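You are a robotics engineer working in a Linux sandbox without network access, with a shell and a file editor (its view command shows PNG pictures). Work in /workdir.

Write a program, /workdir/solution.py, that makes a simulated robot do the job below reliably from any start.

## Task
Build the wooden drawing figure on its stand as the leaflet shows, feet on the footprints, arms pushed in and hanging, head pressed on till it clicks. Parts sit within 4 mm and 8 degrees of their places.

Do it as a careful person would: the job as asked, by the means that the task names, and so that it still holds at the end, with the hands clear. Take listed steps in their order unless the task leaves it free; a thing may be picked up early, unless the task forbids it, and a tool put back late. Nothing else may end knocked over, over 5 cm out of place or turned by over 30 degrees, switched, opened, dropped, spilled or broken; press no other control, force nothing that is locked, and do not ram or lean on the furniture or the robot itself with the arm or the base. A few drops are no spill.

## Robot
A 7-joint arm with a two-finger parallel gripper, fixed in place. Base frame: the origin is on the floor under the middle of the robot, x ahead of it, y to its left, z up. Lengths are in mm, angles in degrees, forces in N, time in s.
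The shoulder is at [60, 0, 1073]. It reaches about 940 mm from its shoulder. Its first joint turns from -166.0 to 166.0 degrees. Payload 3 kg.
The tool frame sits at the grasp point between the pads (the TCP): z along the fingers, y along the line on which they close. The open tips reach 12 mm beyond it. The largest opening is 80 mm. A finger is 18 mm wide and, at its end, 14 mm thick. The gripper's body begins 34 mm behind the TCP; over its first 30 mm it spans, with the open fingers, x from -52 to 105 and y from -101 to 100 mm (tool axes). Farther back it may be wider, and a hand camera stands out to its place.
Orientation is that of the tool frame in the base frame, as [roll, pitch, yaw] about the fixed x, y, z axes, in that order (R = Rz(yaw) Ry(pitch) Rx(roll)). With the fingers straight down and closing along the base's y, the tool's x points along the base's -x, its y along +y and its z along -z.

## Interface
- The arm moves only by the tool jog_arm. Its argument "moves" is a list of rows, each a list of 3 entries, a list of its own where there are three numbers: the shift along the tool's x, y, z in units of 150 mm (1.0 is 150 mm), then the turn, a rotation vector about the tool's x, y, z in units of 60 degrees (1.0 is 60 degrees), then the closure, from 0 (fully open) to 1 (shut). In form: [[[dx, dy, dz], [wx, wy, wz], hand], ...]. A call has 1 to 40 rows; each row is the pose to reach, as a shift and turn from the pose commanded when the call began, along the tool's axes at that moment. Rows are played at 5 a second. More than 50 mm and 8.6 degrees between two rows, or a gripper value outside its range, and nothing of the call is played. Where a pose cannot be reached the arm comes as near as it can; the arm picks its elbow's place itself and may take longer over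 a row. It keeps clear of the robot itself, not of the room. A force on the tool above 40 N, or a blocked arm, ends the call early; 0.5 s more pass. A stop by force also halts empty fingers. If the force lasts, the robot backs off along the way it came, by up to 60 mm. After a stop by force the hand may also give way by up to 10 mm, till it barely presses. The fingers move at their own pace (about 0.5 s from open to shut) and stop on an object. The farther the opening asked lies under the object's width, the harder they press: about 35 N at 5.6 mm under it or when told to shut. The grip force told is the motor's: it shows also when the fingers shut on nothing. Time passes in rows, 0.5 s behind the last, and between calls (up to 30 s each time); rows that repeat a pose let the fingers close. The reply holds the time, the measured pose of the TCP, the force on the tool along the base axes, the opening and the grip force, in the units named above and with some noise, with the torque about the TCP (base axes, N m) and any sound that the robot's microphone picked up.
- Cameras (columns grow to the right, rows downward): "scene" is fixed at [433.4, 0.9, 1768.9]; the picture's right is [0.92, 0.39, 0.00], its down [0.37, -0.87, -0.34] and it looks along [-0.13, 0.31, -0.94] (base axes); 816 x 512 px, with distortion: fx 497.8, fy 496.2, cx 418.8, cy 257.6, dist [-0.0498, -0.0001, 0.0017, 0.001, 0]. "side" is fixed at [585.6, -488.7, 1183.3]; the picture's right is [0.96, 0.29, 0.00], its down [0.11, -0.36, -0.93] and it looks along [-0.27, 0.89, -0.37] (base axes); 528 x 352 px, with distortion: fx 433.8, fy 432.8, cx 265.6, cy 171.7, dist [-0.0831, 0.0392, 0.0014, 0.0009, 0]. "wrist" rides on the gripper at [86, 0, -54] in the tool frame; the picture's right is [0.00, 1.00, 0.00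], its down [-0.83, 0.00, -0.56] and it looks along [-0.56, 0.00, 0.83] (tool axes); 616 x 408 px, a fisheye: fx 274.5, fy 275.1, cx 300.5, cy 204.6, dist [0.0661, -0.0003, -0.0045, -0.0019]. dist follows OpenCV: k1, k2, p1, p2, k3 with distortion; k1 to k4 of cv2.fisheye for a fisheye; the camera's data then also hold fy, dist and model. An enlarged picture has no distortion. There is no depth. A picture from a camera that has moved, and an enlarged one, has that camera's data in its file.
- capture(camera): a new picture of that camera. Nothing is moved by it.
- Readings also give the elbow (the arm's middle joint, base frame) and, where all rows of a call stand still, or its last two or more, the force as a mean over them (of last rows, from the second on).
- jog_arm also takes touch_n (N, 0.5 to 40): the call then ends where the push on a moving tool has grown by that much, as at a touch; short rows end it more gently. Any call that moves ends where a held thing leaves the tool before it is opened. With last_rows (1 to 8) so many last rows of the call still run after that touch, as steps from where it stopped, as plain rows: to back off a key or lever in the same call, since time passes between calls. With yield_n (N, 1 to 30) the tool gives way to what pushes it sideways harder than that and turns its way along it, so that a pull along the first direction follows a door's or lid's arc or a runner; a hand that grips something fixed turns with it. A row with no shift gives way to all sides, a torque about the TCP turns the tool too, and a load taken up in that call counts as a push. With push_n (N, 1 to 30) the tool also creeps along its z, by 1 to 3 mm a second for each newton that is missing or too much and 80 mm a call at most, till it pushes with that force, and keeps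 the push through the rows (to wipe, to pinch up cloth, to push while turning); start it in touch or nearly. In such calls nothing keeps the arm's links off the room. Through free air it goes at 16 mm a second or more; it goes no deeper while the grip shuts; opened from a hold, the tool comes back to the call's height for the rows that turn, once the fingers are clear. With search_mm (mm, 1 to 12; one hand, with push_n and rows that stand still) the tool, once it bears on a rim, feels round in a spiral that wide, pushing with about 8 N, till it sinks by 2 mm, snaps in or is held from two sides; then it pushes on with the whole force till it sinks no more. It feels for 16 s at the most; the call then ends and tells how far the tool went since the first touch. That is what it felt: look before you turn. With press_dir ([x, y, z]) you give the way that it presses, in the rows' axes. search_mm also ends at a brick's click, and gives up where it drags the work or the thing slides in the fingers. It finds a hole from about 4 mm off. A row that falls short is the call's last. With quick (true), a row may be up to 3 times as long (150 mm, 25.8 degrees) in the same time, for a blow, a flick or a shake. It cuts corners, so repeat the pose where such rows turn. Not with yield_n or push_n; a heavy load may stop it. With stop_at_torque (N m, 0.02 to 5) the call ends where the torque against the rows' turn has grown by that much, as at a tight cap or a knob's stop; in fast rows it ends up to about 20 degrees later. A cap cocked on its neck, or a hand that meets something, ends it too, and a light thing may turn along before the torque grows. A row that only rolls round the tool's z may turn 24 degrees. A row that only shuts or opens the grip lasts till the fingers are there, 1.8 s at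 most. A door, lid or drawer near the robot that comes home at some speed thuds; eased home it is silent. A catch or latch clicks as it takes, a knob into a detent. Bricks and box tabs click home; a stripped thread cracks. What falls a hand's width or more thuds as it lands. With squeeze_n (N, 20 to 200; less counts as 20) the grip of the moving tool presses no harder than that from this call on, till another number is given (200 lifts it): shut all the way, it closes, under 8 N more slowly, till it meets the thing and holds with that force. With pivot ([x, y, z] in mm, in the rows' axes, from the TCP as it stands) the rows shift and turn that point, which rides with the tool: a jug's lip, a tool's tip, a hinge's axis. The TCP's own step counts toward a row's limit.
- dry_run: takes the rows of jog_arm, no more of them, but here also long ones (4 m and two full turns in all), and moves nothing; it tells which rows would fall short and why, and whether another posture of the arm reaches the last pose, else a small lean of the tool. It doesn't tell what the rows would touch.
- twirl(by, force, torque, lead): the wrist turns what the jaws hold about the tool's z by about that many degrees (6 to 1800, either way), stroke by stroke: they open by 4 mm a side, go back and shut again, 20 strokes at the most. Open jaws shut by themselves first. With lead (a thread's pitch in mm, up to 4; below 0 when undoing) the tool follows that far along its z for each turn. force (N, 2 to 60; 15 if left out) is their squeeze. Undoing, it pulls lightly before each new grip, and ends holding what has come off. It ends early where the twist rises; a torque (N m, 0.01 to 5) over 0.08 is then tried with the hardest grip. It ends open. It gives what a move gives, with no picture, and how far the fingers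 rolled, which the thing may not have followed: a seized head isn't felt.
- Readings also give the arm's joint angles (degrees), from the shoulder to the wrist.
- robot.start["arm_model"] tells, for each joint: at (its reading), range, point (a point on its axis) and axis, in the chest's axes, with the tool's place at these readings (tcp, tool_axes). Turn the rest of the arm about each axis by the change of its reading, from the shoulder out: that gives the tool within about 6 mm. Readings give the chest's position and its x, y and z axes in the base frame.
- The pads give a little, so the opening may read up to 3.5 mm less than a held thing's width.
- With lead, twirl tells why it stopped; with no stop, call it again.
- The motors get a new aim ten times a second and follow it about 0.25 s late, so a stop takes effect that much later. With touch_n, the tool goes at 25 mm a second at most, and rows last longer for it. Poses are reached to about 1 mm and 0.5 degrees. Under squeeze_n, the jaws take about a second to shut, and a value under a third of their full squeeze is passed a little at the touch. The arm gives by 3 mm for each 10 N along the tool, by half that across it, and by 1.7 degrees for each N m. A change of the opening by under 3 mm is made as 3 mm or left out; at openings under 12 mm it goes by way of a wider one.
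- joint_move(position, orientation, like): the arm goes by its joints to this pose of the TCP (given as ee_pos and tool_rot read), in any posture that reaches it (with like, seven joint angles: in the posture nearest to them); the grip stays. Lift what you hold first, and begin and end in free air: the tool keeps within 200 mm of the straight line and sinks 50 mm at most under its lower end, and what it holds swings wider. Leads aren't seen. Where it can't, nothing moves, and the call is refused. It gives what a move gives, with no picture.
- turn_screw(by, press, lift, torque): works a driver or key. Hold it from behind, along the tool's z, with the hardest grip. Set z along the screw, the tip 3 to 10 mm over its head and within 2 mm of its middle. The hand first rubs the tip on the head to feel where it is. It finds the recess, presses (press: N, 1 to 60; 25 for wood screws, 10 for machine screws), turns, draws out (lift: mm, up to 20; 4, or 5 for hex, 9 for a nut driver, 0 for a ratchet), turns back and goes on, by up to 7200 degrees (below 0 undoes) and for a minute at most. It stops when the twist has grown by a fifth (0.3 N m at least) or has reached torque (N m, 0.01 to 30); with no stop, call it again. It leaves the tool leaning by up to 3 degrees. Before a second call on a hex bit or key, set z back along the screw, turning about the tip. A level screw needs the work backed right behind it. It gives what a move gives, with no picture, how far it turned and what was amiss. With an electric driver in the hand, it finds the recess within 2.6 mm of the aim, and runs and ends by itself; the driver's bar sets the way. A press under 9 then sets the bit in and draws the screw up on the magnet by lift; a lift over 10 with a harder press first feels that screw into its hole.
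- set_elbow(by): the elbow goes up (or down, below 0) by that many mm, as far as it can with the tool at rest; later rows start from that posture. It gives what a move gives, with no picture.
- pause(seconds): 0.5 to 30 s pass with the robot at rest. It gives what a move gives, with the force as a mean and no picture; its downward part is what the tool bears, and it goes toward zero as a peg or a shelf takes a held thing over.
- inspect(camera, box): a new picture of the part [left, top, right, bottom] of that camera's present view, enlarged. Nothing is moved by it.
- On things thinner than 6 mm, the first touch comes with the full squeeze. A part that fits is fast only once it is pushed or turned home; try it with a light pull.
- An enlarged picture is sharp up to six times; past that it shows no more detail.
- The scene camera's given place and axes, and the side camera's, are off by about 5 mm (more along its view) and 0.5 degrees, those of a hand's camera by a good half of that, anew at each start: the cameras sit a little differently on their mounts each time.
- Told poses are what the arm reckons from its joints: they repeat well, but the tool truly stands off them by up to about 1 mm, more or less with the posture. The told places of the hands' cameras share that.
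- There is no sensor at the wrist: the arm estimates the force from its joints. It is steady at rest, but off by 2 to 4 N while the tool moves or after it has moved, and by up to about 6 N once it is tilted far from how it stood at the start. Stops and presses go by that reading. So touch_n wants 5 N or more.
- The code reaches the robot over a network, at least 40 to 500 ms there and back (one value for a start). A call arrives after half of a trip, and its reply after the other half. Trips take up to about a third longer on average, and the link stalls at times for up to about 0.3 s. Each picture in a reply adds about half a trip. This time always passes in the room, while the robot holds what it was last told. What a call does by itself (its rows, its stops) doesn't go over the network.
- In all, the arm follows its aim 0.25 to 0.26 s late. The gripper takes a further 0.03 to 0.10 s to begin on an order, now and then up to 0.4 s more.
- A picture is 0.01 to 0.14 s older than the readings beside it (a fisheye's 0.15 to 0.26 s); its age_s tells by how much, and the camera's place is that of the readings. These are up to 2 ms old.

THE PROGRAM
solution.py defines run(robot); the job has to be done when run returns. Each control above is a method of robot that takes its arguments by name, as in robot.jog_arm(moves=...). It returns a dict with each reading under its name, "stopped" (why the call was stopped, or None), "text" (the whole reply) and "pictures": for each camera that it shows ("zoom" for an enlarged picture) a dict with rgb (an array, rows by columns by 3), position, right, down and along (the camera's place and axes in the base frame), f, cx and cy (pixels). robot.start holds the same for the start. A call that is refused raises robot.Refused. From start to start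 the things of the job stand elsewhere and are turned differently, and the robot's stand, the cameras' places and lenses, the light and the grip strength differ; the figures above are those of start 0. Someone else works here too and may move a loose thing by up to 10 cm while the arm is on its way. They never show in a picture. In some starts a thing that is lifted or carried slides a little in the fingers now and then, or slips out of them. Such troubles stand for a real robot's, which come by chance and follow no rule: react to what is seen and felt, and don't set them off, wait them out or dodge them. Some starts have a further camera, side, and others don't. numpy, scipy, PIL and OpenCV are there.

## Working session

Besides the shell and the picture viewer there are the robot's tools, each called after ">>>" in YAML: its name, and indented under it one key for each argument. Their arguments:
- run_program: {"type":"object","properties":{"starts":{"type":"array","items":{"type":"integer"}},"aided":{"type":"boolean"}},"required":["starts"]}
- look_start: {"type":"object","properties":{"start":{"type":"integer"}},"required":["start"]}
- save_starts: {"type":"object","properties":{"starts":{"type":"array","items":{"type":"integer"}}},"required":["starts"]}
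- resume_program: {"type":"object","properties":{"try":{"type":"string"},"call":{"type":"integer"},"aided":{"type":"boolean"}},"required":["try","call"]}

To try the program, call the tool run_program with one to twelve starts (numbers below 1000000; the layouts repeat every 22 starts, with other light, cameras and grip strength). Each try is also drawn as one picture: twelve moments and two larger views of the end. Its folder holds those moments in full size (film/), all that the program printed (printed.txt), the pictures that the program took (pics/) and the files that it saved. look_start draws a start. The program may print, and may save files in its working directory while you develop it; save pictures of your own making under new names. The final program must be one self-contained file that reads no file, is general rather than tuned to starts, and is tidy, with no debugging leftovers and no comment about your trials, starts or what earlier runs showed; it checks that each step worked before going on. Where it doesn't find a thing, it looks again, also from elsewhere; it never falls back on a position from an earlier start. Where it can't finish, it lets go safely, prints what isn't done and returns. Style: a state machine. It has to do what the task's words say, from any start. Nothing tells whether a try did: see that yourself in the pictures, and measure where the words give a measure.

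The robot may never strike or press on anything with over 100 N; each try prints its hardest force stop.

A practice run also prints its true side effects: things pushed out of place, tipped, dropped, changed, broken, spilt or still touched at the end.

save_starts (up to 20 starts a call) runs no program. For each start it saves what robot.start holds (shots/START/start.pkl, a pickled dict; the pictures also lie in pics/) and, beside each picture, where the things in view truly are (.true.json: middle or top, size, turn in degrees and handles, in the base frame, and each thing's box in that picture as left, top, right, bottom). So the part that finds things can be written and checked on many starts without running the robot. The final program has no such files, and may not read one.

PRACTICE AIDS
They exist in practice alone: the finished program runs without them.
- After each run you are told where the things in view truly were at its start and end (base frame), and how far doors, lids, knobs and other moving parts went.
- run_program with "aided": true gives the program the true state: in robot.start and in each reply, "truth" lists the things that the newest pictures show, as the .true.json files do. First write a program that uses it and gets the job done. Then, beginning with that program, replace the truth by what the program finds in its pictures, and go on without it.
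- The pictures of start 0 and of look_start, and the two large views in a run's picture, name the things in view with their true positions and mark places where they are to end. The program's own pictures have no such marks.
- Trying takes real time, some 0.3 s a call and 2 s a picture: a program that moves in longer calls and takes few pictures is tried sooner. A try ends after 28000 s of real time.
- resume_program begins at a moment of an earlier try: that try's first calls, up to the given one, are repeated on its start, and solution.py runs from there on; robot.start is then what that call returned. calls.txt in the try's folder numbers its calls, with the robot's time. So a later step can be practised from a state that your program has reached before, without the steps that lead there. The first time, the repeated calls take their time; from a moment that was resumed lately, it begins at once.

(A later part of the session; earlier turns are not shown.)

```bash
cd /workdir; sed -n 1,330p src/h_job.py
```

```text
# ---------------------------------------------------------------------------------------------------- the job

class Job:
    """The state machine. A state does one step, checks it and returns the next state; trouble leads to `recover`."""

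    def __init__(self, robot):
        self.robot, self.hand, self.room = robot, Hand(robot), Room()
        self.pilot, self.chain = Pilot(self.hand, self.room), self.hand.chain
        self.plan = None
        self.zones, self.way_back = [], []
        self.at_figure = self.clicked = False
        self.counts, self.collisions = Counter(), 0

    def run(self):
        state = self.find_stand
        while state:
            try:
                state = state()
            except Trouble as trouble:
                print(f"{state.__name__}: {trouble}")
                state = self.after_trouble(state, trouble)

    def count(self, event):
        """Counts an event at this stage of the figure, and tells how often it came before."""
        self.counts[event, len(self.room.built)] += 1
        return self.counts[event, len(self.room.built)] - 1

    def so_far(self, event):
        return self.counts[event, len(self.room.built)]

    def gives_up(self):
        return self.so_far("setback") > MOST_SETBACKS or self.collisions > MOST_COLLISIONS

    def facing(self, point):
        """The azimuth from which to look at a point: from the robot, and from a little elsewhere after setbacks."""
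        return azimuth_of(-point) + (0, 12, -12)[self.so_far("setback") % 3]

    def look_again(self, point):
        """Notes that the place round a point, or the board there, is to be surveyed."""
        near = [board.T[:3, 3] for board in self.room.boards if np.linalg.norm(board.T[:2, 3] - point[:2]) < 110]
        centre = near[0] if near else np.r_[point[:2], self.room.table_height + 9]
        if all(np.linalg.norm(centre - zone) > 100 for zone in self.zones):
            self.zones.append(centre)

    def tool_at_goal(self, out=0.0):
        """The tool pose that has the held part so many mm short of its goal."""
        return moved(self.plan.goal.T @ invert(self.hand.load.T), self.plan.goal.out * out)

    # ------------------------------------------------------------------------------------------------ finding

    def find_stand(self):
        hand, room = self.hand, self.room
        hand.slide(moved(hand.at, Z * max(0, START_HEIGHT - hand.at[2, 3])))
        azimuth = (None, 20, 70, -30, 120, -80)[self.count("look round") % 6]
        views = []
        if azimuth is not None:
            spot = 480 * heading(azimuth) + Z * room.table_height
            views = self.pilot.views(spot + lathe((0, 420)), (azimuth + 180, 72, 500))
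        for view in views + [View(self.robot.capture(camera="scene")["pictures"]["scene"], np.ones(3))]:
            centre = view.on_plane(view.centre[None], room.table_height)[0]
            room.stand = find_stand([view], room.table_height, centre, 600)
            if room.stand:
                return self.map_table
        raise Trouble("the stand is not in sight")

    def map_table(self):
        """Finds the leaflet, the boards and the table's edge, and how the hand camera sits on its mount."""
        room, centre = self.room, self.room.stand.T[:3, 3]
        facing, wide = self.facing(centre), []
        for aside in (-250, 0, 250):
            spot = centre + heading(facing + 90) * aside
            wide += self.pilot.views(spot + lathe((0, 420)), (facing - aside / 10, 72, 500))
        stand = wide and find_stand(wide, room.table_height, centre, 150)
        leaflet = stand and find_leaflet(wide, room.table_height, centre)
        if not leaflet:
            raise Trouble("the stand and the leaflet are not both in sight")
        room.stand, room.leaflet, centre = stand, leaflet, stand.T[:3, 3]
        sights = ((0, 85, 300), (110, 65, 230), (50, 60, 200), (0, 45, 200), (-100, 60, 210), (-50, 80, 240))
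        close = self.pilot.views(centre + lathe((0, 75)), *[(facing + a, e, d) for a, e, d in sights])
        mount, fit = fit_mount(close + wide, stand.T)
        if fit.support < SURE_SUPPORT or len(close) < 4:
            raise Trouble("the footprints do not show clearly")
        self.hand.mount, room.stand.T, room.table_height = mount, fit.T, fit.T[2, 3] + stand.shape.low[2]
        room.leaflet = find_leaflet(wide, room.table_height, centre) or leaflet
        room.boards = find_boards(wide, room.table_height, centre, 520, room.leaflet)
        room.table = TableTop(wide, room.table_height, centre, room.boards + [room.stand])
        for board in sorted(room.boards, key=lambda board: -board.T[:3, 3] @ room.leaflet.T[:3, 0]):
            self.look_again(board.T[:3, 3])
        return self.choose

    def survey(self):
        """Finds the things round the next place on the list, from five sides."""
        room, centre = self.room, self.zones.pop(0)
        sights = [(self.facing(centre) + a, e, 450) for a, e in ((-75, 58), (-20, 52), (0, 85), (30, 55), (85, 60))]
        views = self.pilot.views(centre + lathe((-15, 215), (45, 215)), *sights)
        if len(views) < 3:
            raise Trouble("a place on the table cannot be seen from enough sides")
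        for board in find_boards(views, room.table_height, centre, 200, room.leaflet):
            room.boards = [board] + [b for b in room.boards if np.linalg.norm(b.middle - board.middle) > 200]
            room.hanger = find_hanger(views, board) or room.hanger
        wanted = [slot.kind for slot in SLOTS.values() if slot.name not in room.built]
        found, strays = find_parts(views, room, centre, 290, wanted)
        for part in room.loose:
            if (np.linalg.norm(part.middle - centre) > 200 and all(overlap(part, other) < 0.1 for other in found)
                    and sum(other.kind == part.kind for other in found) < wanted.count(part.kind)):
                found.append(part)
        room.loose = found
        room.clutter = np.vstack([room.clutter[np.linalg.norm(room.clutter - centre, axis=1) > 290],
                                  strays[np.linalg.norm(strays - centre, axis=1) < 220]])
        return self.choose

    def search(self):
        """Picks the next place to look for a missing part: round the stand, on the boards, then on the rest of the
        table. Once its slot is checked, too: the part may have come along with its carrier."""
        room, slot = self.room, self.room.open_slots()[0]
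        if self.so_far("search") == 1 and slot.carriers and not self.count("slot check"):
            room.built[slot.name] = Thing(slot.kind, room.seat(slot))
            return self.check
        spots = apply(room.leaflet.T, grid((-175, 175, -600, 600), (-120, -330), (9,)))
        spots = spots[(room.table.depth(spots) > -60) & (np.linalg.norm(spots[:, :2], axis=1) < 900)]
        places = [thing.T[:3, 3] for thing in [room.stand] + room.boards] + list(spots)
        searches = self.count("search")
        if searches >= 2 * len(places):
            return self.finish
        self.look_again(places[searches % len(places)])
        return self.survey

    def find_figure(self):
        """Finds the stand again, with all that is built on it."""
        room, centre = self.room, self.room.stand.T[:3, 3]
        sights = [(self.facing(centre) + a, e, 520) for a, e in ((-50, 60), (0, 75), (50, 60))]
        views = self.pilot.views(centre + lathe((0, 190), (150, 150)), *sights)
        T = find_figure(views, room) if views else None
        if T is None:
            raise Trouble("the stand is not in sight")
        change = T @ invert(room.stand.T)
        if np.linalg.norm((T - room.stand.T)[:3, 3]) > 2.5 or angle_between(T[:3, 0], room.stand.T[:3, 0]) > 3:
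            for thing in [room.stand, *room.built.values()]:
                thing.T = change @ thing.T
        self.at_figure = False
        return self.replan if self.hand.load else self.check

    # ------------------------------------------------------------------------------------------------ taking

    def wants_touch_up(self, slot):
        """Whether a built part is too far off its seat; a leg that carries other parts is left alone for longer."""
        if slot.kind == "head" and not self.clicked:
            return True
        carries = any(slot.name in SLOTS[name].carriers for name in self.room.built)
        most_spin = 2.5 if slot.kind != "lower leg" else 6 if carries else 4
        return not self.room.sits_within(slot, 3 if carries else 2.2, most_spin)

    def choose(self):
        """Plans the next move: a touch-up of a built part, else the next part in the leaflet's order."""
        room, slots = self.room, self.room.open_slots()
        if self.zones:
            return self.survey
        room.slack = 2 if self.so_far("no grip") else 0
        for slot in (SLOTS[name] for name in room.built):
            if self.wants_touch_up(slot) and self.count(f"touch up the {slot.name}") < 3:
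                if slot.kind == "head":
                    return self.press_head
                self.plan = plan_touch_up(room, self.chain, slot)
                if self.plan:
                    return self.approach
        if not slots:
            return self.finish
        parts = [part for part in room.loose if part.kind == slots[0].kind]
        if not parts:
            return self.search
        self.plan = plan_step(room, self.chain, slots)
        if not self.plan and self.count("detour") < 6:
            self.plan = plan_detour(room, self.chain, slots)
        if not self.plan and room.slack and (resorts := self.count("last resort")) < 9:
            self.plan = plan_last_resort(room, self.chain, slots[0].kind, resorts % 3 < 2)
        if not self.plan:
            self.count("no grip")
            self.look_again(parts[0].middle)
            raise Trouble(f"the {slots[0].kind} cannot be gripped where it is")
        return self.approach

    def locate(self, part, views):
        """Measures the part that is about to be gripped."""
        loose, goal = part in self.room.loose, self.plan.goal
        fit = measure_loose(views, self.room, part) if loose else measure_built(views, self.room, goal.slot, False)
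        if fit.support < (FAIR_SUPPORT if loose else LEAST_SUPPORT):
            self.look_again(part.middle)
            raise Trouble(f"the {part.kind} is not where it was")
        if not loose:
            goal.T = moved(goal.T, (fit.T - part.T)[:3, 3])
        turned, part.T = rotation_vector(fit.T[:3, :3] @ part.T[:3, :3].T), fit.T
        if np.linalg.norm(turned) > 20:
            raise Trouble(f"the {part.kind} lies otherwise than it seemed")

    def approach(self):
        """Comes up to the part with open jaws, and measures it on the way."""
        hand, room, part, grip = self.hand, self.room, self.plan.part, self.plan.grip
        hand.set_gap(grip.opening)
        if not self.pilot.travel(approach(grip.on(part), grip.overhead)[-1], like=grip.q):
            raise Trouble(f"there is no clear way to the {part.kind}")
        views = [hand.photograph(part.middle + lathe((0, 130)))]
        if part in room.loose:
            self.locate(part, views)
            if shows_strays(views[0], room) and not self.count("strays"):
                self.look_again(part.middle)
                raise Trouble("something has been moved")
        self.way_back = [hand.at]
        if hand.slide(backed(grip.on(part), LAST_LOOK), 5, touch=15):
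            self.look_again(part.middle)
            raise Collision(f"the hand met something on the way to the {part.kind}")
        self.locate(part, views + [hand.photograph(part.corners)])
        return self.reach_in

    def reach_in(self):
        """Takes the fingers gently to their place at the part."""
        hand, room, part, grip = self.hand, self.room, self.plan.part, self.plan.grip
        tool = grip.on(part)
        tool = moved(tool, Z * max(0, -0.7 - room.headroom(apply(tool, np.vstack(hand_pieces(grip.opening)))).min()))
        clearance = Clearance(room, self.chain, part, room.slack + 2.5)
        if clearance.of_hand(approach(tool, False)[:3], grip.opening).min() < 0:
            raise Trouble(f"there is less room round the {part.kind} than it seemed")
        self.way_back.append(backed(tool, LAST_LOOK))
        hand.slide(backed(tool, LAST_LOOK))
        if hand.slide(backed(tool, 10), 5, touch=10) or hand.slide(tool, 2.5, touch=10):
            if np.linalg.norm((hand.at - tool)[:3, 3]) > 2.5:
                self.look_again(part.middle)
                raise Trouble(f"the fingers met something on the way to the {part.kind}")
            hand.slide(backed(hand.at, 1))
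        return self.take if grip.width else self.nudge

    def nudge(self):
        """Pushes the part out of a tight place, and comes back the same way."""
        hand, plan = self.hand, self.plan
        self.room.shunned.append(hand.at)
        self.way_back.append(hand.at)
        hand.slide(moved(hand.at, plan.exit[0]), 10, touch=8)
        self.go_back()
        plan.part.T = plan.goal.T
        self.look_again(plan.part.middle)
        return self.find_figure

    def take(self):
        """Grips the part, and lifts it out unless it is only to be touched up."""
        hand, room, part, grip, tool = self.hand, self.room, self.plan.part, self.plan.grip, self.hand.at
        hold = invert(tool) @ turn(Z, grip.twist, tool[:3, 3]) @ part.T
        hand.set_gap(0)
        if not max(grip.width - 5, EMPTY_GAP) < hand.gap < max(grip.width + 3, grip.opening - 16):
            self.look_again(part.middle)
            raise Trouble(f"the jaws did not close on the {part.kind}")
        hand.load = Thing(part.kind, hold)
        if part not in room.loose:
            return self.set_right
        room.loose.remove(part)
        self.way_back = [moved(tool, by) for by in self.plan.exit[::-1]]
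        self.go_back()
        return self.carry

    # ------------------------------------------------------------------------------------------------ joining

    def carry(self):
        if not self.pilot.travel(self.tool_at_goal(self.plan.goal.standoff), like=self.plan.q):
            raise Trouble("there is no clear way to the part's place")
        return self.check_hold

    def measure_hold(self):
        """Measures the part in the jaws, and tells how far it is from where it was thought to be."""
        hand = self.hand
        view, part = hand.photograph(hand.carried().corners, of_load=True), hand.carried()
        fit = measure_held(view, self.room, hand.at, part)
        if fit.support >= LEAST_SUPPORT:
            hand.load.T = invert(hand.at) @ fit.T
        if self.plan.goal.slot and fit.support < (SURE_SUPPORT if part.kind == "arm" else FAIR_SUPPORT):
            raise Trouble(f"the {part.kind} cannot be made out in the jaws")
        return np.linalg.norm(hand.carried().corners - part.corners, axis=1).max()

    def plans_as_held(self, goals, slack):
        grip = replace(self.plan.grip, T=invert(self.hand.load.T))
        return Planner(self.room, self.chain, self.plan.part, slack).placings([grip], goals)

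    def check_hold(self):
        """Measures the part in the jaws, and whether the hand still has room at its goal."""
        self.measure_hold()
        if not self.plans_as_held([self.plan.goal], 2):
            return self.replan
        self.hand.slide(self.tool_at_goal(self.plan.goal.standoff))
        return self.align if self.plan.goal.slot else self.set_down

    def replan(self):
        """Finds a goal for the part as it is held; after several tries, a place to put it down for a new grip."""
        room, plans = self.room, []
        if self.count("replan") % 4 < 3 and not self.gives_up():
            for slot in sorted(room.open_slots(), key=lambda slot: slot is not self.plan.goal.slot):
                if slot.kind == self.hand.load.kind and not plans:
                    plans = self.plans_as_held(slot_goals(room, slot), 1)
        hanging = Thing(self.hand.load.kind, pose(self.hand.at[:3, 3], axes(-Z, X)) @ self.hand.load.T)
        for part, lift in product((self.plan.part, hanging), (0, 4, 8, 16)):
            plans = plans or self.plans_as_held(rest_goals(room, part, lift), 1)
        if not plans or self.so_far("replan") > 3 * MOST_SETBACKS:
            return self.finish
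        self.plan = plans[0]
        return self.carry

    def sights(self, target, height, count):
        """Poses round the way in, so far short of the goal, from which the camera sees most of the target."""
        hub, clearance = self.tool_at_goal(height), Clearance(self.room, self.chain)
        asides = [0 * Z] + [aside for far in (30, 45, 65) for aside in ring(self.plan.goal.out, far, 12)]
        spots = np.array([moved(hub, aside) for aside in asides])
        merit, chosen = share_in_sight(spots, target, self.hand.gap, self.hand.load.pieces), []
        for i in np.argsort(np.linalg.norm(asides, axis=1) / 300 - merit):
            apart = all(np.linalg.norm((spots[i] - other)[:3, 3]) > 45 for other in chosen)
            if merit[i] > 0.2 and len(chosen) < count and apart and self.pilot.can_slide(clearance, hub, spots[i], 3):
                chosen.append(spots[i])
        return hub, chosen

    def measure_seat(self, views):
        """Measures what the held part goes onto, and moves the goal along. Of two carriers one may be hidden."""
        room, goal = self.room, self.plan.goal
        fits = {room.built[name]: measure_built(views, room, SLOTS[name], False) for name in goal.slot.carriers}
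        fits = fits or {room.stand: measure_footprints(views, room)}
        clearest = max(fits, key=lambda thing: fits[thing].seen)
        change = (fits[clearest].T - clearest.T)[:3, 3]
        for thing, fit in fits.items():
            hidden = fit.seen < 25 and thing is not clearest
            if fit.support < LEAST_SUPPORT and not hidden:
                raise Trouble(f"the {thing.kind} is not where it was")
            thing.T = moved(thing.T, change) if hidden else fit.T
        goal.T = room.seat(goal.slot) @ turn(goal.slot.axis, goal.spin)
```

```bash
cd /workdir; sed -n 331,605p src/h_job.py
```

```text
    def align(self):
        """Looks past the held part at its seat, from afar and then from near by."""
        hand, room, goal = self.hand, self.room, self.plan.goal
        target = np.vstack([room.built[name].skin for name in goal.slot.carriers] or
                           [apply(room.stand.T, points) for points in FOOTPRINTS])
        near = some(target[np.linalg.norm(target - goal.T[:3, 3], axis=1) < 60], 150)
        self.at_figure, self.way_back, views = True, [hand.at], []
        for height, count in ((goal.standoff, 1), (goal.slot.travel + 12, 2)):
            hub, spots = self.sights(near, height, count)
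            hand.slide(hub)
            self.way_back[1:] = [hub]
            for spot in spots:
                hand.slide(spot)
                views.append(hand.photograph(target))
                if spot is spots[-1] and count > 1:
                    self.measure_hold()
                hand.slide(hub)
            if views:
                self.measure_seat(views)
        if not views:
            raise Trouble("the part's seat cannot be seen")
        return self.push_in if goal.slot.kind == "arm" else self.set_on

    def tool_at_joint(self, by):
        """The tool pose, with the attitude that it has now, that has the held part's joint at its goal, shifted."""
        hand, goal = self.hand, self.plan.goal
        return moved(hand.at, apply(goal.T, goal.slot.joint) + by - apply(hand.carried().T, goal.slot.joint))

    def tries_at_peg(self):
        """Brings the part just short of its peg or hole, first at the measured place and then all round it, starting
        along the camera's line of sight; gives the tool's seated pose for each try."""
        hand, goal = self.hand, self.plan.goal
        across = axes(goal.out, (hand.at @ CAMERA - goal.T)[:3, 3])
        for hop in [0 * Z] + [across @ heading(angle) * 2 for angle in (0, 180, 60, 240, 120, 300)]:
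            hand.slide(moved(self.tool_at_goal(goal.slot.travel + 12), hop), 10)
            if hop.any() and self.measure_hold() > 3.5:
                raise Trouble(f"the {goal.slot.name} has slid in the jaws")
            for out in (7.5, 3):
                hand.slide(self.tool_at_joint(hop + goal.out * (goal.slot.travel + out)), 2.5)
            yield self.tool_at_joint(hop)
            hand.slide(self.tool_at_joint(hop + goal.out * (goal.slot.travel + 5)), 3)
        raise Trouble(f"the {goal.slot.name} missed its peg")

    def press(self, seated, force):
        """Goes down till this force is felt, and tells how far above its seated pose the tool is then."""
        gap = self.hand.gap
        if not self.hand.slide(moved(seated, -Z * (4 + 0.5 * force)), 2, touch=force):
            raise Trouble("nothing was felt where the seat should be")
        if abs(self.hand.gap - gap) > 1.5:
            raise Trouble("the part gave way in the jaws")
        return (self.hand.at - seated)[2, 3]

    def set_on(self):
        """Lowers the part onto its peg. The head stays half way down, to be pressed on later."""
        goal = self.plan.goal
        for seated in self.tries_at_peg():
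            height = self.press(seated, 7)
            if height < goal.slot.travel - 3:
                break
        if goal.slot.kind == "head":
            goal.T, self.clicked = moved(goal.T, Z * height), False
        elif height > 2.5:
            self.press(seated, 14)
        return self.release

    def press_head(self):
        """Presses on the head's crown with the shut fingertips till it clicks."""
        hand, room, slot = self.hand, self.room, SLOTS["head"]
        head = room.built["head"]
        crown = apply(head.T, Z * (head.shape.high[2] + FINGER_REACH))
        tools = np.array([pose(crown + 35 * Z, axes(-Z, heading(azimuth))) for azimuth in range(0, 360, 30)])
        strain = self.chain.postures(tools, lambda q: np.zeros(len(q)))[1]
        hand.set_gap(1)
        if not self.pilot.travel(*tools[np.argsort(strain)]):
            raise Trouble("there is no clear way to the head")
        self.at_figure, self.way_back = True, [hand.at]
        fit = measure_built([hand.photograph(head.corners)], room, slot)
        if fit.support < LEAST_SUPPORT or np.linalg.norm((fit.T - head.T)[:3, 3]) > 6:
            raise Trouble("the head is not where it was")
        touching = pose(crown, hand.at[:3, :3])
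        hand.slide(moved(touching, 5 * Z), 10)
        for force in (24, 30):
            hand.slide(moved(touching, -Z * (room.misfit(slot)[0] + 0.5 * force)), 1, touch=force)
            self.clicked |= "snap" in hand.heard or "click" in hand.heard
            if self.clicked:
                break
        self.go_back()
        return self.check

    def lean(self):
        """How far the chest stands back from the arm that is put in."""
        chest = self.room.built["chest block"]
        fit = measure_lean(self.hand.photograph(chest.corners), self.room)
        if fit.support < LEAST_SUPPORT:
            raise Trouble("the chest cannot be watched from here")
        return (chest.middle - Thing(chest.kind, fit.T).middle) @ self.plan.goal.out

    def tool_at_depth(self, depth):
        """The tool pose, straight on from the present one, that has the held arm's peg so deep in its hole."""
        out, at = self.plan.goal.out, self.hand.at
        return moved(at, out * ((self.tool_at_joint(out * (self.plan.goal.slot.travel - depth)) - at)[:3, 3] @ out))

    def ease_in(self, depth, upright):
        """Takes the peg to this depth, then dips and lifts it till the chest has slipped back over it to `upright`.
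        Tells how far the chest still stands back."""
        tool, out = self.tool_at_depth(depth), self.plan.goal.out
        pivot = (tool @ self.hand.load.T)[:3, 3] + 13 * out
        for lift in (0, -1.7, -3.4, 0.8, 2.5, 4.2, 2.5, 0.8, -0.8, -2.5, 0):
            self.hand.slide(turn(np.cross(Z, out), lift, pivot) @ tool, 1, touch=8)
            lean = self.lean() - upright
            if lean < 1.2:
                break
        return lean

    def push_in(self):
        """Works an arm's peg into the chest. The figure gives way too lightly to be felt, so it is watched.
        A peg that has entered is never drawn out again: it would take the chest along."""
        goal, part = self.plan.goal, self.plan.part
        for _ in self.tries_at_peg():
            upright = self.lean()
            if self.ease_in(5.5, upright) < 2.2:
                break
        self.room.built[goal.slot.name], part.T = part, goal.T
        for depth in (10.5, 15):
            lean = self.ease_in(depth, upright)
            if lean > 4:
                self.hand.slide(self.tool_at_depth(depth - lean), 1, touch=8)
                return self.release
        return self.seat_arm(self.tool_at_depth(goal.slot.travel))

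    def seat_arm(self, seated):
        """Wiggles an arm a little past its seat, and turns the chest by it till that faces squarely ahead."""
        hand, goal, chest = self.hand, self.plan.goal, self.room.built["chest block"]
        twist = self.room.misfit(SLOTS["chest block"])[1]
        square = turn(Z, -twist, chest.T[:3, 3])
        way = line(hand.at, moved(seated, goal.out * -2.5), 0.5)[-32:]
        hand.trace([moved(tool, Z * math.sin(i * math.pi / 4)) for i, tool in enumerate(way)], touch=8)
        if abs(twist) > 2:
            hand.slide(turn(Z, -math.copysign(TWIST_PLAY, twist), chest.T[:3, 3]) @ square @ seated, 2, touch=8)
        hand.slide(square @ seated, 2, touch=8)
        goal.T, chest.T = square @ goal.T, square @ chest.T
        return self.release

    def set_right(self):
        """Turns a built part to its place and pushes it home."""
        hand, goal = self.hand, self.plan.goal
        seated = self.tool_at_goal()
        hand.slide(moved(seated, goal.out * max(0, (hand.carried().T - goal.T)[:3, 3] @ goal.out)), 3, touch=12)
        if goal.slot.kind == "arm":
            return self.seat_arm(seated)
        self.press(seated, 7)
        return self.release

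    def set_down(self):
        self.way_back = [self.hand.at]
        self.hand.slide(self.tool_at_goal(8), 10, touch=10)
        self.hand.slide(self.tool_at_goal(-12), 1.5, touch=6)
        return self.release

    def release(self):
        hand, room, goal = self.hand, self.room, self.plan.goal
        if goal.slot:
            room.built[goal.slot.name] = Thing(goal.slot.kind, goal.T @ turn(goal.slot.axis, -goal.spin))
        else:
            room.loose.append(hand.carried())
            self.look_again(goal.T[:3, 3])
        self.way_back = [backed(hand.at, BACK_OFF)]
        hand.set_gap(max(self.plan.grip.width, hand.gap) + RELEASE_PLAY)
        hand.wait(1)
        self.go_back()
        return self.finish if self.gives_up() else self.check

    def check(self):
        """Measures the built parts from two or three corners. One that is missed at two looks counts as loose."""
        room, centre = self.room, self.room.stand.T[:3, 3]
        self.at_figure = True
        if room.built:
            points = np.vstack([part.corners for part in room.built.values()])
            corners = azimuth_of(room.stand.T[:3, 0]) + np.arange(45, 360, 90)
            corners = sorted(corners, key=lambda a: angle_between(heading(a), heading(self.facing(centre))))
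            has_arm = any(part.kind == "arm" for part in room.built.values())
            distance, elevation = 200 + 0.45 * np.ptp(points[:, 2]), 35 + 8 * (self.so_far("setback") % 2)
            levels = np.arange(centre[2] + 50, points[:, 2].max() + 30, 110)
            bands = [points[np.abs(points[:, 2] - level) < 60] for level in levels]
            bands = [band for band in bands if len(band)]
            groups = [self.pilot.views(points, (a, elevation, distance), details=bands) for a in corners[:2 + has_arm]]
            groups = [group for group in groups if group]
            if len(groups) < 2:
                raise Trouble("the figure cannot be seen from enough sides")
            reconcile(groups, room)
            fits = {name: measure_built(sum(groups, []), room, SLOTS[name]) for name in room.built}
            missing = [name for name, fit in fits.items() if fit.support < LEAST_SUPPORT and fit.seen > 20]
            if missing and self.count("missing") % 2 == 0:
                raise Trouble(f"the {missing[0]} is not to be seen in its place")
            for name, fit in fits.items():
                room.built[name].T = fit.T
                if name in missing or any(carrier not in room.built for carrier in SLOTS[name].carriers):
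                    del room.built[name]
                    self.look_again(centre)
        self.at_figure = False
        return self.choose

    # ------------------------------------------------------------------------------------------------ trouble

    def after_trouble(self, state, trouble):
        """Notes the tool pose that went wrong, and picks the state that deals with it."""
        if state in (self.approach, self.reach_in, self.take):
            self.room.shunned.append(self.plan.grip.on(self.plan.part))
        elif self.hand.load:
            self.room.shunned.append(self.tool_at_goal())
        self.count("setback")
        self.collisions += isinstance(trouble, Collision)
        if state == self.finish:
            return self.finish if self.count("finish") < 2 else None
        may_put_down = self.hand.load and self.gives_up() and self.count("put down") < 3
        return self.recover if may_put_down or not self.gives_up() else self.finish

    def go_back(self):
        """Takes the hand back into free air."""
        while self.way_back:
            self.hand.slide(self.way_back.pop(), 15)

    def recover(self):
        """Gets the hand clear, then goes on from what it holds and from a new look at the place."""
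        hand, room = self.hand, self.room
        if not room.table:
            return self.find_stand
        if hand.load:
            hand.wait(1)
        if hand.load and self.plan.part in room.built.values():
            return self.release
        lost = hand.closure == 1 and not hand.load
        if lost:
            self.look_again(hand.at[:3, 3])
            if hand.gap > EMPTY_GAP:
                hand.set_gap(max(self.plan.grip.opening, hand.gap + 5))
            slot = self.plan.goal.slot
            if self.at_figure and slot and slot.name not in room.built:
                room.built[slot.name] = Thing(slot.kind, room.seat(slot))
        self.go_back()
        if not hand.load:
            hand.set_gap(80 if hand.closure == 1 else hand.gap)
        if self.at_figure or lost:
            return self.find_figure
        return self.replan if hand.load else self.choose

    def finish(self):
        """Lets go of what is still held, gets clear, and tells what is not done."""
        hand, room = self.hand, self.room
        self.go_back()
        if hand.load:
            ground = room.ground(hand.at[None, :3, 3])[0]
            hand.slide(moved(hand.at, Z * (ground - hand.carried().corners[:, 2].min() - 4)), 10, touch=6)
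            self.way_back = [backed(hand.at, BACK_OFF)]
            hand.set_gap(hand.gap + RELEASE_PLAY)
            self.go_back()
        self.pilot.travel(moved(hand.at, Z * 60))
        return None

    def report(self):
        faults = []
        for name, slot in SLOTS.items():
            if name not in self.room.built:
                faults.append(f"the {name} is not on the figure")
            elif not self.room.sits_within(slot, 4, 8):
                faults.append(f"the {name} does not sit right")
            elif slot.kind == "head" and not self.clicked:
                faults.append("the head has not clicked")
        print("Not done: " + "; ".join(faults) + "." if faults else "The figure is built.")


def run(robot):
    job = Job(robot)
    job.run()
    job.report()
```

```bash
cd /workdir; cat src/e_room.py; sed -n 1,110p src/a_head.py
```

```text
# ---------------------------------------------------------------------------------------------------- the room

def hand_boxes(gap, margin):
    """The hand as boxes (low and high corners in the tool frame), grown by `margin` safety margins.

    The fingers come first, then the body, the box at its back, the camera, the flange, its handle and its lead.
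    """
    y = gap / 2
    finger = np.array([[-9, y, -8, 9, y + 14, 11.4, 2], [-10, y + 1, -21, 10, y + 21, -8, 2.5],
                       [-11, y + 1, -34, 11, y + 27, -21, 3]])
    boxes = np.vstack([finger, finger[:, [0, 4, 2, 3, 1, 5, 6]] * [1, -1, 1, 1, -1, 1, 1],
                       [[-21, -103, -102, 21, 103, -34, 5], [-32, -50, -102, 32, 50, -76, 5],
                        [-53, -18, -82, 0, 18, -39, 5], [0, -18, -102, 112, 18, -40, 5],
                        [-45, -45, -165, 45, 45, -100, 6], [-66, -72, -150, 0, 0, -106, 4],
                        [-8, 0, -128, 8, 103, -100, 4]]])
    return boxes[:, :3] - margin * boxes[:, 6:], boxes[:, 3:6] + margin * boxes[:, 6:]


def hand_pieces(gap, margin=1):
    corners = box((0, 0, 0), (1, 1, 1))
    return [low + corners * (high - low) for low, high in zip(*hand_boxes(gap, margin))]


def share_in_sight(tools, points, gap, load=()):
    """For each tool pose, the share of the points that the hand camera sees past the hand and the load's pieces."""
    local = apply(np.linalg.inv(tools @ CAMERA), points)
    rays, flat = local / np.linalg.norm(local, axis=-1, keepdims=True), local[..., :2] / np.maximum(local[..., 2:], 5)
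    seen = (np.abs(rays[..., 0]) < 0.75) & (np.abs(rays[..., 1]) < 0.6) & (rays[..., 2] > 0.5)
    for block in [*hand_pieces(gap, 0.5)[:7], *load]:
        cone = apply(invert(CAMERA), block)
        sides = ConvexHull(cone[:, :2] / np.maximum(cone[:, 2:], 5)).equations
        seen &= (flat @ sides[:, :2].T + sides[:, 2]).max(-1) > 0.02
    return seen.mean(1)


class Cloud:
    """Points on things, sorted into cells so that only those near the hand need be looked at."""

    def __init__(self, points, cell=12):
        _, first, self.cell_of = np.unique(points // cell, axis=0, return_index=True, return_inverse=True)
        self.points, self.span = points.T.astype(np.float32), 1.5 * cell
        self.samples = self.points[:, first]

    def from_hand(self, tools, gap, margin=1):
        """For each tool pose, how far the hand stays from the points (about, 30 at most; below 0 it hits one)."""
        low, high = (corner.astype(np.float32).T[..., None] for corner in hand_boxes(gap, margin))
        middle, half = (low + high) / 2, (high - low) / 2

        def distances(tool, points):
            x, y, z = np.abs((tool[:3, :3].T @ (points - tool[:3, 3:]))[:, None] - middle) - half
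            return np.maximum(np.maximum(x, y), z).min(0)

        nearest = []
        for tool in np.reshape(tools, (-1, 4, 4)).astype(np.float32):
            cells = np.flatnonzero(np.abs(self.samples - tool[:3, 3:]).max(0) < 230)
            rough = distances(tool, self.samples[:, cells])
            bound = rough.min(initial=30)
            if bound >= 0:
                near = np.zeros(self.samples.shape[1], bool)
                near[cells[rough < bound + self.span]] = True
                bound = distances(tool, self.points[:, near[self.cell_of.ravel()]]).min(initial=30)
            nearest.append(bound)
        return np.array(nearest, float)


class Room:
    """What is known of the table and the things on it.

    `shunned` lists tool poses at which a step went wrong. Plans may cut the safety margins by `slack`.
    """

    def __init__(self):
        self.table_height = NOMINAL_TABLE_HEIGHT
        self.table = None
        self.stand = self.leaflet = self.hanger = None
        self.boards, self.loose, self.built = [], [], {}
        self.clutter = np.zeros((0, 3))
        self.shunned, self.slack = [], 0

    def fixtures(self):
        return [thing for thing in (self.stand, self.leaflet, self.hanger) if thing]

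    def parts(self):
        return self.loose + list(self.built.values())

    def ground(self, points):
        """The height of what lies under each point: table, board or stand."""
        height = np.full(points.shape[:-1], float(self.table_height))
        for board in self.boards:
            within = np.all(np.abs(apply(invert(board.T), points)[..., :2]) < board.shape.high[:2] + 2, -1)
            height[within] = board.T[2, 3]
        if self.stand:
            within = np.linalg.norm(points[..., :2] - self.stand.T[:2, 3], axis=-1) < self.stand.shape.high[0] + 2
            height[within] = self.stand.T[2, 3]
        return height

    def headroom(self, points):
        """How far points are above the ground and before the wall; till the leaflet is seen, above all things."""
        if not self.leaflet:
            return points[..., 2] - self.table_height - TALLEST_THING
        before_wall = self.leaflet.shape.high[1] - apply(invert(self.leaflet.T), points)[..., 1]
        return np.minimum(points[..., 2] - self.ground(points), before_wall)

    def obstacles(self, without=None):
        pins = [apply(board.T, BOARD_PINS) for board in self.boards
                if not self.hanger or np.linalg.norm(self.hanger.T[:3, 3] - board.T[:3, 3]) > 200]
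        things = [thing.skin for thing in self.fixtures() + self.parts() if thing is not without]
        return np.vstack([self.clutter] + pins + things)

    def drawn(self, name):
        """A slot's pose as the leaflet shows it."""
        return self.stand.T @ SLOTS[name].T

    def seat(self, slot):
        """A slot's pose on its carriers as they were last seen."""
        T = self.drawn(slot.name)
        if not slot.carriers:
            return T
        if slot.kind == "arm":
            return self.built["chest block"].T @ invert(self.drawn("chest block")) @ T
        tips = [Z * self.built[name].shape.high[2] for name in slot.carriers]
        seen = np.array([apply(self.built[name].T, tip) for name, tip in zip(slot.carriers, tips)])
        drawn = np.array([apply(self.drawn(name), tip) for name, tip in zip(slot.carriers, tips)])
        twist = azimuth_of((seen[-1] - seen[0]) @ T[:3, :3]) if len(tips) > 1 else 0
        return moved(T @ turn(Z, twist), np.mean(seen - drawn, 0))

    def misfit(self, slot):
        """How far a built part stands out of its seat, and how far it is turned about its peg where that matters."""
        local = invert(self.seat(slot)) @ self.built[slot.name].T
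        return local[:3, 3] @ slot.axis, 0.0 if slot.kind in ROUND else rotation_vector(local[:3, :3]) @ slot.axis

    def sits_within(self, slot, most_out, most_spin):
        out, spin = self.misfit(slot)
        return out <= most_out and abs(spin) <= most_spin

    def open_slots(self):
        """The empty slots of the first step that is not done."""
        return next(filter(None, ([slot for slot in step if slot.name not in self.built] for step in STEPS)), [])

    def after(self, plan):
        """The room as it will be once a plan is carried out."""
        room, slot = copy.copy(self), plan.goal.slot
        room.loose = [other for other in self.loose if other is not plan.part]
        if slot:
            room.built = {**self.built, slot.name: Thing(slot.kind, self.seat(slot))}
        else:
            room.loose.append(Thing(plan.part.kind, plan.goal.T))
        return room


class Clearance:
    """Tells how near the robot comes to the room's things, leaving one of them out; `slack` cuts the margins."""

    def __init__(self, room, chain, without=None, slack=0):
        self.room, self.chain, self.slack = room, chain, slack
        points = np.vstack([room.obstacles(without), np.zeros(3)])
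        self.cloud, self.tree = Cloud(points), cKDTree(points)

    def of_hand(self, tools, gaps):
        """The hand's distance from things at these poses and openings; below 0 also in the ground or the wall."""
        tools = np.reshape(tools, (-1, 4, 4))
        gaps, distance = np.broadcast_to(gaps, len(tools)), np.zeros(len(tools))
        for gap in np.unique(gaps):
            rows = np.flatnonzero(gaps == gap)
            depth = self.room.headroom(apply(tools[rows], np.vstack(hand_pieces(gap)))).min(1)
            distance[rows] = np.where(depth < 0, depth, np.inf)
            rows = rows[depth > -5]
            distance[rows] = np.minimum(distance[rows], self.cloud.from_hand(tools[rows], gap))
        return distance + self.slack

    def of_load(self, poses, shape):
        """The distance from things of a carried part at these poses."""
        points = apply(np.reshape(poses, (-1, 4, 4)), shape.skin[::3])
        return np.minimum(self.tree.query(points, distance_upper_bound=60)[0].min(1), 60) - 2

    def of_links(self, q):
        """The distance from things of the wrist and the forearm, taken as balls."""
        tools, joints, directions = self.chain.forward(q)
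        elbow, wrist, hinge = joints[:, 3], joints[:, 4], directions[:, 5]
        balls = [(apply(tools, [[0, 0, z]])[:, 0], 55) for z in (-190, -245)]
        balls += [(wrist + side * hinge, 66) for side in (-65, 0, 65)]
        balls += [(wrist + share * (elbow - wrist), 95) for share in (0.25, 0.5, 0.75, 1)]
        gaps = [np.minimum(self.tree.query(centre, distance_upper_bound=radius + 30)[0], self.room.headroom(centre))
                - radius for centre, radius in balls]
        return np.min(gaps, 0) + 3 * self.slack
"""Builds the wooden drawing figure on its stand.

Things are found and measured by matching their known outlines to pictures of the hand camera. A state machine
then takes the parts in the leaflet's order: look, grip, measure the part in the hand, put it on, check it.
Lengths are in mm, angles in degrees, forces in N. A pose is a 4 x 4 matrix, in the base frame unless named otherwise.
"""
import copy
import math
from collections import Counter
from dataclasses import dataclass, replace
from itertools import product

import cv2
import numpy as np
from scipy import ndimage
from scipy.spatial import ConvexHull, cKDTree
from scipy.spatial.transform import Rotation

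X, Y, Z = np.eye(3)


# ---------------------------------------------------------------------------------------------------- geometry

def unit(v):
    return np.asarray(v, float) / np.linalg.norm(v)


def heading(azimuth):
    return np.array([math.cos(math.radians(azimuth)), math.sin(math.radians(azimuth)), 0.0])


def azimuth_of(v):
    return math.degrees(math.atan2(v[1], v[0]))


def angle_between(a, b):
    return math.degrees(math.acos(np.clip(unit(a) @ unit(b), -1, 1)))


def pose(p=(0, 0, 0), R=np.eye(3)):
    T = np.eye(4)
    T[:3, :3], T[:3, 3] = R, p
    return T


def shift(x=0.0, y=0.0, z=0.0):
    return pose((x, y, z))


def moved(T, by):
    return pose(by) @ T


def turn(axis, degrees, about=(0, 0, 0)):
    R = Rotation.from_rotvec(np.multiply(axis, degrees), degrees=True).as_matrix()
    return pose(about - R @ about, R)


def axes(z, x):
    """The rotation with this z axis whose x axis is nearest to x."""
    z = unit(z)
    x = unit(x - z * (x @ z))
    return np.column_stack([x, np.cross(z, x), z])


def apply(T, points):
    """Points moved by a pose, or by each of several poses."""
    moved_points = np.asarray(points, float) @ np.swapaxes(T[..., :3, :3], -1, -2)
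    return moved_points + (T[:3, 3] if T.ndim == 2 else T[:, None, :3, 3])


def invert(T):
    return pose(-T[:3, :3].T @ T[:3, 3], T[:3, :3].T)


def rotation_vector(R):
    return Rotation.from_matrix(R).as_rotvec(degrees=True)


def backed(tools, distance):
    return tools @ shift(z=-distance)


def line(start, end, step=8):
    """The poses on a straight way, with the end's attitude."""
    way = (start - end)[:3, 3]
    return np.array([moved(end, way * share) for share in np.linspace(1, 0, int(np.linalg.norm(way) / step) + 2)])


def ring(axis, radius, count):
    """Shifts all round, square to an axis."""
    return [axes(axis, unit((1, 2, 3))) @ heading(360 * i / count) * radius for i in range(count)]


def grid(*ticks):
    return np.stack(np.meshgrid(*ticks, indexing="ij"), -1).reshape(-1, len(ticks))


def box(low, high):
    return grid(*zip(low, high)).astype(float)


def lathe(*rings, at=(0, 0, 0)):
    """Points of a convex turned body; a ring is (z, radius) or (z, half width along x, half width along y)."""
    a = np.linspace(0, 2 * np.pi, 40, endpoint=False)
    return np.vstack([np.column_stack([r[1] * np.cos(a), r[-1] * np.sin(a), np.full(len(a), r[0])])
                      for r in rings]) + at


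def peg(root, tip):
```

```bash
cd /workdir; cat dev/s14.py; cat dev/s33.py; cat dev/wrap.py | head -120
```

```text
from t12 import *
def mk(run,call,name,start):
    d=state(run,call,name); h=object.__new__(Hand); h.chain=Chain(pickle.load(open(f'../shots/{start}/start.pkl','rb'))); vars(h.chain).update(d['chain']); vars(h).update(d['hand']); return d,h,Pilot(h,d['room'])
if __name__=='__main__':
  for call in (719,803,924):
    d,h,P=mk('032_start8',call,'recover',8); plan=d['plan']; room=d['room']
    goal=moved(plan.goal.T@invert(h.load.T),plan.goal.out*plan.goal.standoff); cl=Clearance(room,h.chain)
    (q,),(ok,)=h.chain.solve(goal,[plan.q],ease=False,steps=20)
    print(call,'from',h.q.round(),h.at[:3,3].round(),'to',q.round(),goal[:3,3].round(),ok,'space',P.free_space(cl,np.array([h.at,goal]),np.array([h.q,q])))
    ends,q_ends=np.array([h.at,goal]),np.array([h.q,q]); low,high=np.sort(ends[:,2,3])
    for level in high+np.array([0,50,120,230,380]):
        raised=np.array([moved(T,Z*max(0,level-T[2,3])) for T in ends]); qr,ok=h.chain.solve(raised,q_ends,ease=False,steps=20)
        t,qq=P.leg(raised[0],qr[0],raised[1],qr[1])
        print('   ',level.round(),ok,'hand',cl.of_hand(t,h.gap).min().round(),'links',cl.of_links(qq).min().round(),'load',cl.of_load(t@h.load.T,h.load.shape).min().round(),'zmin',t[:,2,3].min().round(),'wall',room.headroom(t[:,:3,3]).min().round())
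import glob,re
R=[]
for f in sorted(glob.glob('/workdir/runs/0[3-9]*/log.txt')):
    run=f.split('/')[3]
    if int(run[:3])<36: continue
    L=open(f).read().split('\n'); p=None
    for i,l in enumerate(L):
        m=re.match(r'  PLAN (\w+) arm tilt (\d+) cost (\S+) \| z (\S+) .*place lean (\d+) from (\S+) cam (\S+) spin (\S+)',l)
        if m: p=m.groups(); sup=[]; sg=[]
        if p and 'held  arm' in l: sup.append(float(l.split('sup ')[1][:4]))
        if p and 'sights h' in l: sg.append(len(eval(l.split(None,3)[3])))
        if l.endswith('push_in') and p:
            j=i+1
            while not L[j].startswith('['): j+=1
            n=sum('leanfit' in x for x in L[i:j]); thud=any('thud' in x for x in L[j:j+3]); tr=[x for x in L[i:j] if 'TROUBLE' in x]
            R.append((float(p[3]),p[4],p[5],p[6],p[7],p[2],min(sup),sg,n,'THUD'*thud,tr[0][10:50] if tr else '',run[:3]+'_'+run.split('start')[1]))
print(len(R))
for r in sorted(R):
    if r[0]<-60 or r[8]>12 or r[9] or r[10]: print(*r)
import collections
print(collections.Counter(r[8] for r in R if r[0]>=-60))


# ======================================================================== development only
import time as _time, pickle as _pickle, traceback as _tb, json as _json
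import builtins as _b
_LOG = open('log.txt', 'w')
def print(*a, **k):
    _b.print(*a, **k, file=_LOG, flush=True)
    if _LOUD or str(a[0]).startswith(('TROUBLES', 'MISFIT', 'Not done', 'The figure', 'Traceback', 'CRASH')): _b.print(*a, **k)
_LOUD = False
np.set_printoptions(precision=1, suppress=True, linewidth=200)
_S = dict(n=0, calls=0, truth=None, clock=0, t0=_time.time(), job=None, fits=[])
class _Robot:
    def __init__(s, r): s._r = r; s.start = r.start; s.Refused = r.Refused
    def __getattr__(s, name):
        f = getattr(s._r, name)
        def call(**a):
            try: rep = f(**a)
            except s.Refused as e:
                print('      REFUSED', name, e, {k: np.round(v) for k, v in a.items() if k != 'moves'}, 'from', np.round(_S['rep']['joint angles'])); raise
            _S['calls'] += 1; _S['clock'] = rep.get('clock', _S['clock'])
            if 'truth' in rep: _S['truth'] = rep['truth']
            if rep.get('heard'): print('      heard', rep['heard'], 'call', _S['calls'])
            if rep.get('stopped') and 'touch_n' not in a: print('      stopped', rep['stopped'], rep.get('contact_force'))
            if 'contact_force' in rep: _S['rep'] = rep; _S['F'] = rep['contact_force']
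            if a.get('touch_n', 0) > 20: print('      push', a['touch_n'], rep['stopped'], rep['contact_force'], rep['ee_pos'])
            return rep
        return call
def _patch(cls, name, after):
    f = getattr(cls, name) if isinstance(cls, type) else cls[name]
    def g(*a, **k):
        r = f(*a, **k); after(r, *a, **k); return r
    g.__name__ = name
    setattr(cls, name, g) if isinstance(cls, type) else cls.__setitem__(name, g)
def _tag(v, *a, **k): v.call = _S['calls']; v.at = a[0].at.copy(); v.gap = a[0].gap
_patch(Hand, 'photograph', _tag)
def _save(tag, views, pieces, fit):
    ims = []
    for v in views:
        im = np.clip(v.rgb[..., ::-1], 0, 255).astype(np.uint8).copy(); im[v.covered] //= 2
        for u in v.outline([apply(fit.T, p) for p in pieces], 9)[1]:
            cv2.circle(im, (int(u[0] * 16), int(u[1] * 16)), 20, (255, 0, 255), -1, cv2.LINE_AA, 4)
        ims.append(cv2.resize(im, (520, 520), interpolation=cv2.INTER_AREA))
    ims = ims[-6:]
    cv2.imwrite('f%04d_%s.jpg' % (_S['calls'], tag.replace(' ', '_')), np.hstack(ims), [cv2.IMWRITE_JPEG_QUALITY, 80])
def _d(T0, T1, R=np.eye(3), at=np.zeros(3)):
    return '%s %s' % ((apply(T1, at) - apply(T0, at)) @ R, rotation_vector(T1[:3, :3] @ T0[:3, :3].T) @ R)
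def _ml(fit, views, room, part):
    print('    loose %-11s n%d sup %.2f/%d d %s' % (part.kind, len(views), fit.support, fit.seen, _d(part.T, fit.T, at=part.shape.middle)))
    _save('loose ' + part.kind, views, part.shape.pieces, fit)
def _mh(fit, view, room, tool, part):
    print('    held  %-11s sup %.2f/%d d %s gap %.1f' % (part.kind, fit.support, fit.seen, _d(part.T, fit.T, tool[:3, :3], apply(invert(part.T), tool[:3, 3])), view.gap))
    _save('held ' + part.kind, [view], part.shape.pieces, fit)
def _mb(fit, views, room, slot, turning=True):
    D = room.drawn(slot.name)
    print('    built %-15s n%d sup %.2f/%d vs drawn %s' % (slot.name, len(views), fit.support, fit.seen, _d(D, fit.T, room.stand.T[:3, :3])))
    if not turning or slot.name == list(room.built)[-1] or fit.support < 0.5: _save('built ' + slot.name, views, SHAPES[slot.kind].pieces, fit)
def _mf(fit, views, room):
    print('    prints n%d sup %.2f/%d d %s' % (len(views), fit.support, fit.seen, _d(room.stand.T, fit.T))); _save('prints', views, FOOTPRINTS, fit)
for _n, _f in (('measure_loose', _ml), ('measure_held', _mh), ('measure_built', _mb), ('measure_footprints', _mf)): _patch(globals(), _n, _f)
_patch(globals(), 'fit_mount', lambda r, *a: print('    mount', r[0][:3, 3], rotation_vector(r[0][:3, :3]).round(2).tolist(), 'sup %.2f' % r[1].support, 'stand', r[1].T[:3, 3], round(azimuth_of(r[1].T[:3, 0]), 1)))
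_patch(globals(), 'find_parts', lambda r, *a: print('    parts', [(p.kind, p.middle.round().astype(int).tolist(), round(angle_between(p.T[:3, 2], Z))) for p in r[0]], 'strays', len(r[1])))
_patch(globals(), 'shows_strays', lambda r, *a: r and print('    strays seen'))
_patch(Job, 'press', lambda r, s, seated, force: print('    press %d -> h %.1f F %s gap %.1f' % (force, r, _S['rep']['contact_force'], s.hand.gap)))
_patch(Job, 'tool_at_joint', lambda r, s, by: abs(by @ s.plan.goal.out) < 0.01 and print('    hover err', ((lambda e: e - s.plan.goal.out * (e @ s.plan.goal.out))((s.hand.at - r)[:3, 3])).round(2).tolist(), 'hop', by))
def _lean(r, s):
    g = s.plan.goal; R = axes(Z, -g.out); tip = (apply(s.hand.carried().T, [27, 0, 0]) - apply(g.T, [11, 0, 0])) @ R
    print('  tip', tip, 'lean %.1f' % r, 'F', np.array(_S.get('F', [0, 0, 0])) @ R)
_patch(Job, 'lean', _lean)
_patch(globals(), 'measure_lean', lambda fit, view, room: (print('    leanfit %.2f/%d' % (fit.support, fit.seen), end=''), _save('lean', [view], SHAPES['chest block'].pieces, fit)))
_patch(Job, 'sights', lambda r, s, target, h, c: print('    sights h %.0f' % h, [((p - r[0])[:3, 3].round().astype(int).tolist(), round(float(share_in_sight(p[None], target, s.hand.gap, s.hand.load.pieces)[0]), 2)) for p in r[1]]))
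def _describe(plan, room):
    if not plan.grip.width: return 'NUDGE %s by %s lean %.0f cost %.1f' % (plan.part.kind, plan.exit[0], lean_of(plan.grip.on(plan.part)), plan.cost)
    G = plan.grip.on(plan.part); P = plan.goal.T @ plan.grip.T; S = room.stand.T
    return '%s tilt %.0f cost %.2f | z %.1f open %.0f/%.0f tw %d%s | pick lean %.0f | place lean %.0f from %.0f cam %s spin %d | exit %s' % (plan.goal.slot.name if plan.goal.slot else 'REST ' + plan.part.kind, angle_between(plan.part.T[:3, 2], Z), plan.cost, plan.grip.T[2, 3], plan.grip.width, plan.grip.opening, plan.grip.twist, ' over' * plan.grip.overhead, lean_of(G), lean_of(P), azimuth_of(-P[:3, 2] @ S[:3, :3]), 'up' if P[2, 0] > 0.05 else 'down' if P[2, 0] < -.05 else '-', plan.goal.spin, np.round(plan.exit[-1]) if len(plan.exit) else '')
def _dump(job, state):
    h = job.hand
    d = dict(room=job.room, plan=job.plan, zones=job.zones, way_back=job.way_back, at_figure=job.at_figure, clicked=job.clicked, counts=job.counts, state=state,
             hand={k: getattr(h, k) for k in ('closure', 'load', 'camera_offset', 'rested', 'mount', 'gains', 'at', 'q', 'gap')}, chain=vars(h.chain), lens={k: (v if k != 'rgb' else np.zeros(v.shape, bool)[:, :, :0]) for k, v in h.lens.items()})
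    def plain(o, memo={}):
        if isinstance(o, (Thing, Room, Plan, Grip, Goal, TableTop)):
            if id(o) not in seen: seen[id(o)] = r = {'__cls': type(o).__name__}; r.update({k: plain(v) for k, v in vars(o).items()})
            return seen[id(o)]
        if isinstance(o, Slot): return {'__slot': o.name}
        if isinstance(o, dict): return {k: plain(v) for k, v in o.items()}
        if isinstance(o, list): return [plain(v) for v in o]
        if isinstance(o, np.ndarray) and o.size > 20000 and o.dtype == float: return o.astype(np.float16)
        return o
    seen = {}
    import lzma
    open('s%04d_%s.xz' % (_S['calls'], state), 'wb').write(lzma.compress(_pickle.dumps(plain(d)), preset=0))
def _unplain(o, seen):
    if isinstance(o, dict):
        if '__slot' in o: return SLOTS[o['__slot']]
        if '__cls' in o:
            if id(o) not in seen:
                seen[id(o)] = r = object.__new__(globals()[o['__cls']]); vars(r).update({k: _unplain(v, seen) for k, v in o.items() if k != '__cls'})
            return seen[id(o)]
        return {k: _unplain(v, seen) for k, v in o.items()}
    if isinstance(o, list): return [_unplain(v, seen) for v in o]
    if isinstance(o, np.ndarray) and o.dtype == np.float16: return o.astype(float)
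    return o
def _undump(blob):
    import lzma
    return _unplain(_pickle.loads(lzma.decompress(blob)), {})
_RESUME = None
def run(robot):
    robot = _Robot(robot); first = 'find_stand'
    if _RESUME:
        import base64
        d = _undump(base64.b64decode(_RESUME[1])); _S['calls'] = _RESUME[0]
        job = object.__new__(Job); h = object.__new__(Hand); h.robot = robot; h.chain = object.__new__(Chain); vars(h.chain).update(d['chain']); h.lens = d['lens']; vars(h).update(d['hand']); h.stopped = None; h.heard = ''
        job.robot, job.hand, job.chain, job.room = robot, h, h.chain, d['room']; job.pilot = Pilot(h, job.room); job.counts = Counter(d['counts']); job.collisions = 0
        for k in ('plan', 'zones', 'way_back', 'at_figure'): setattr(job, k, d[k])
        first = d['state']; job.clicked = d.get('clicked', False); job.room.shunned = getattr(job.room, 'shunned', []); job.room.slack = getattr(job.room, 'slack', 0)
        if job.room.table and not hasattr(job.room.table, 'plain'): job.room.table.plain = job.room.table.inland
    else: job = Job(robot)
    state = getattr(job, first); troubles = []; plan = None
    while state:
        name = state.__name__
```

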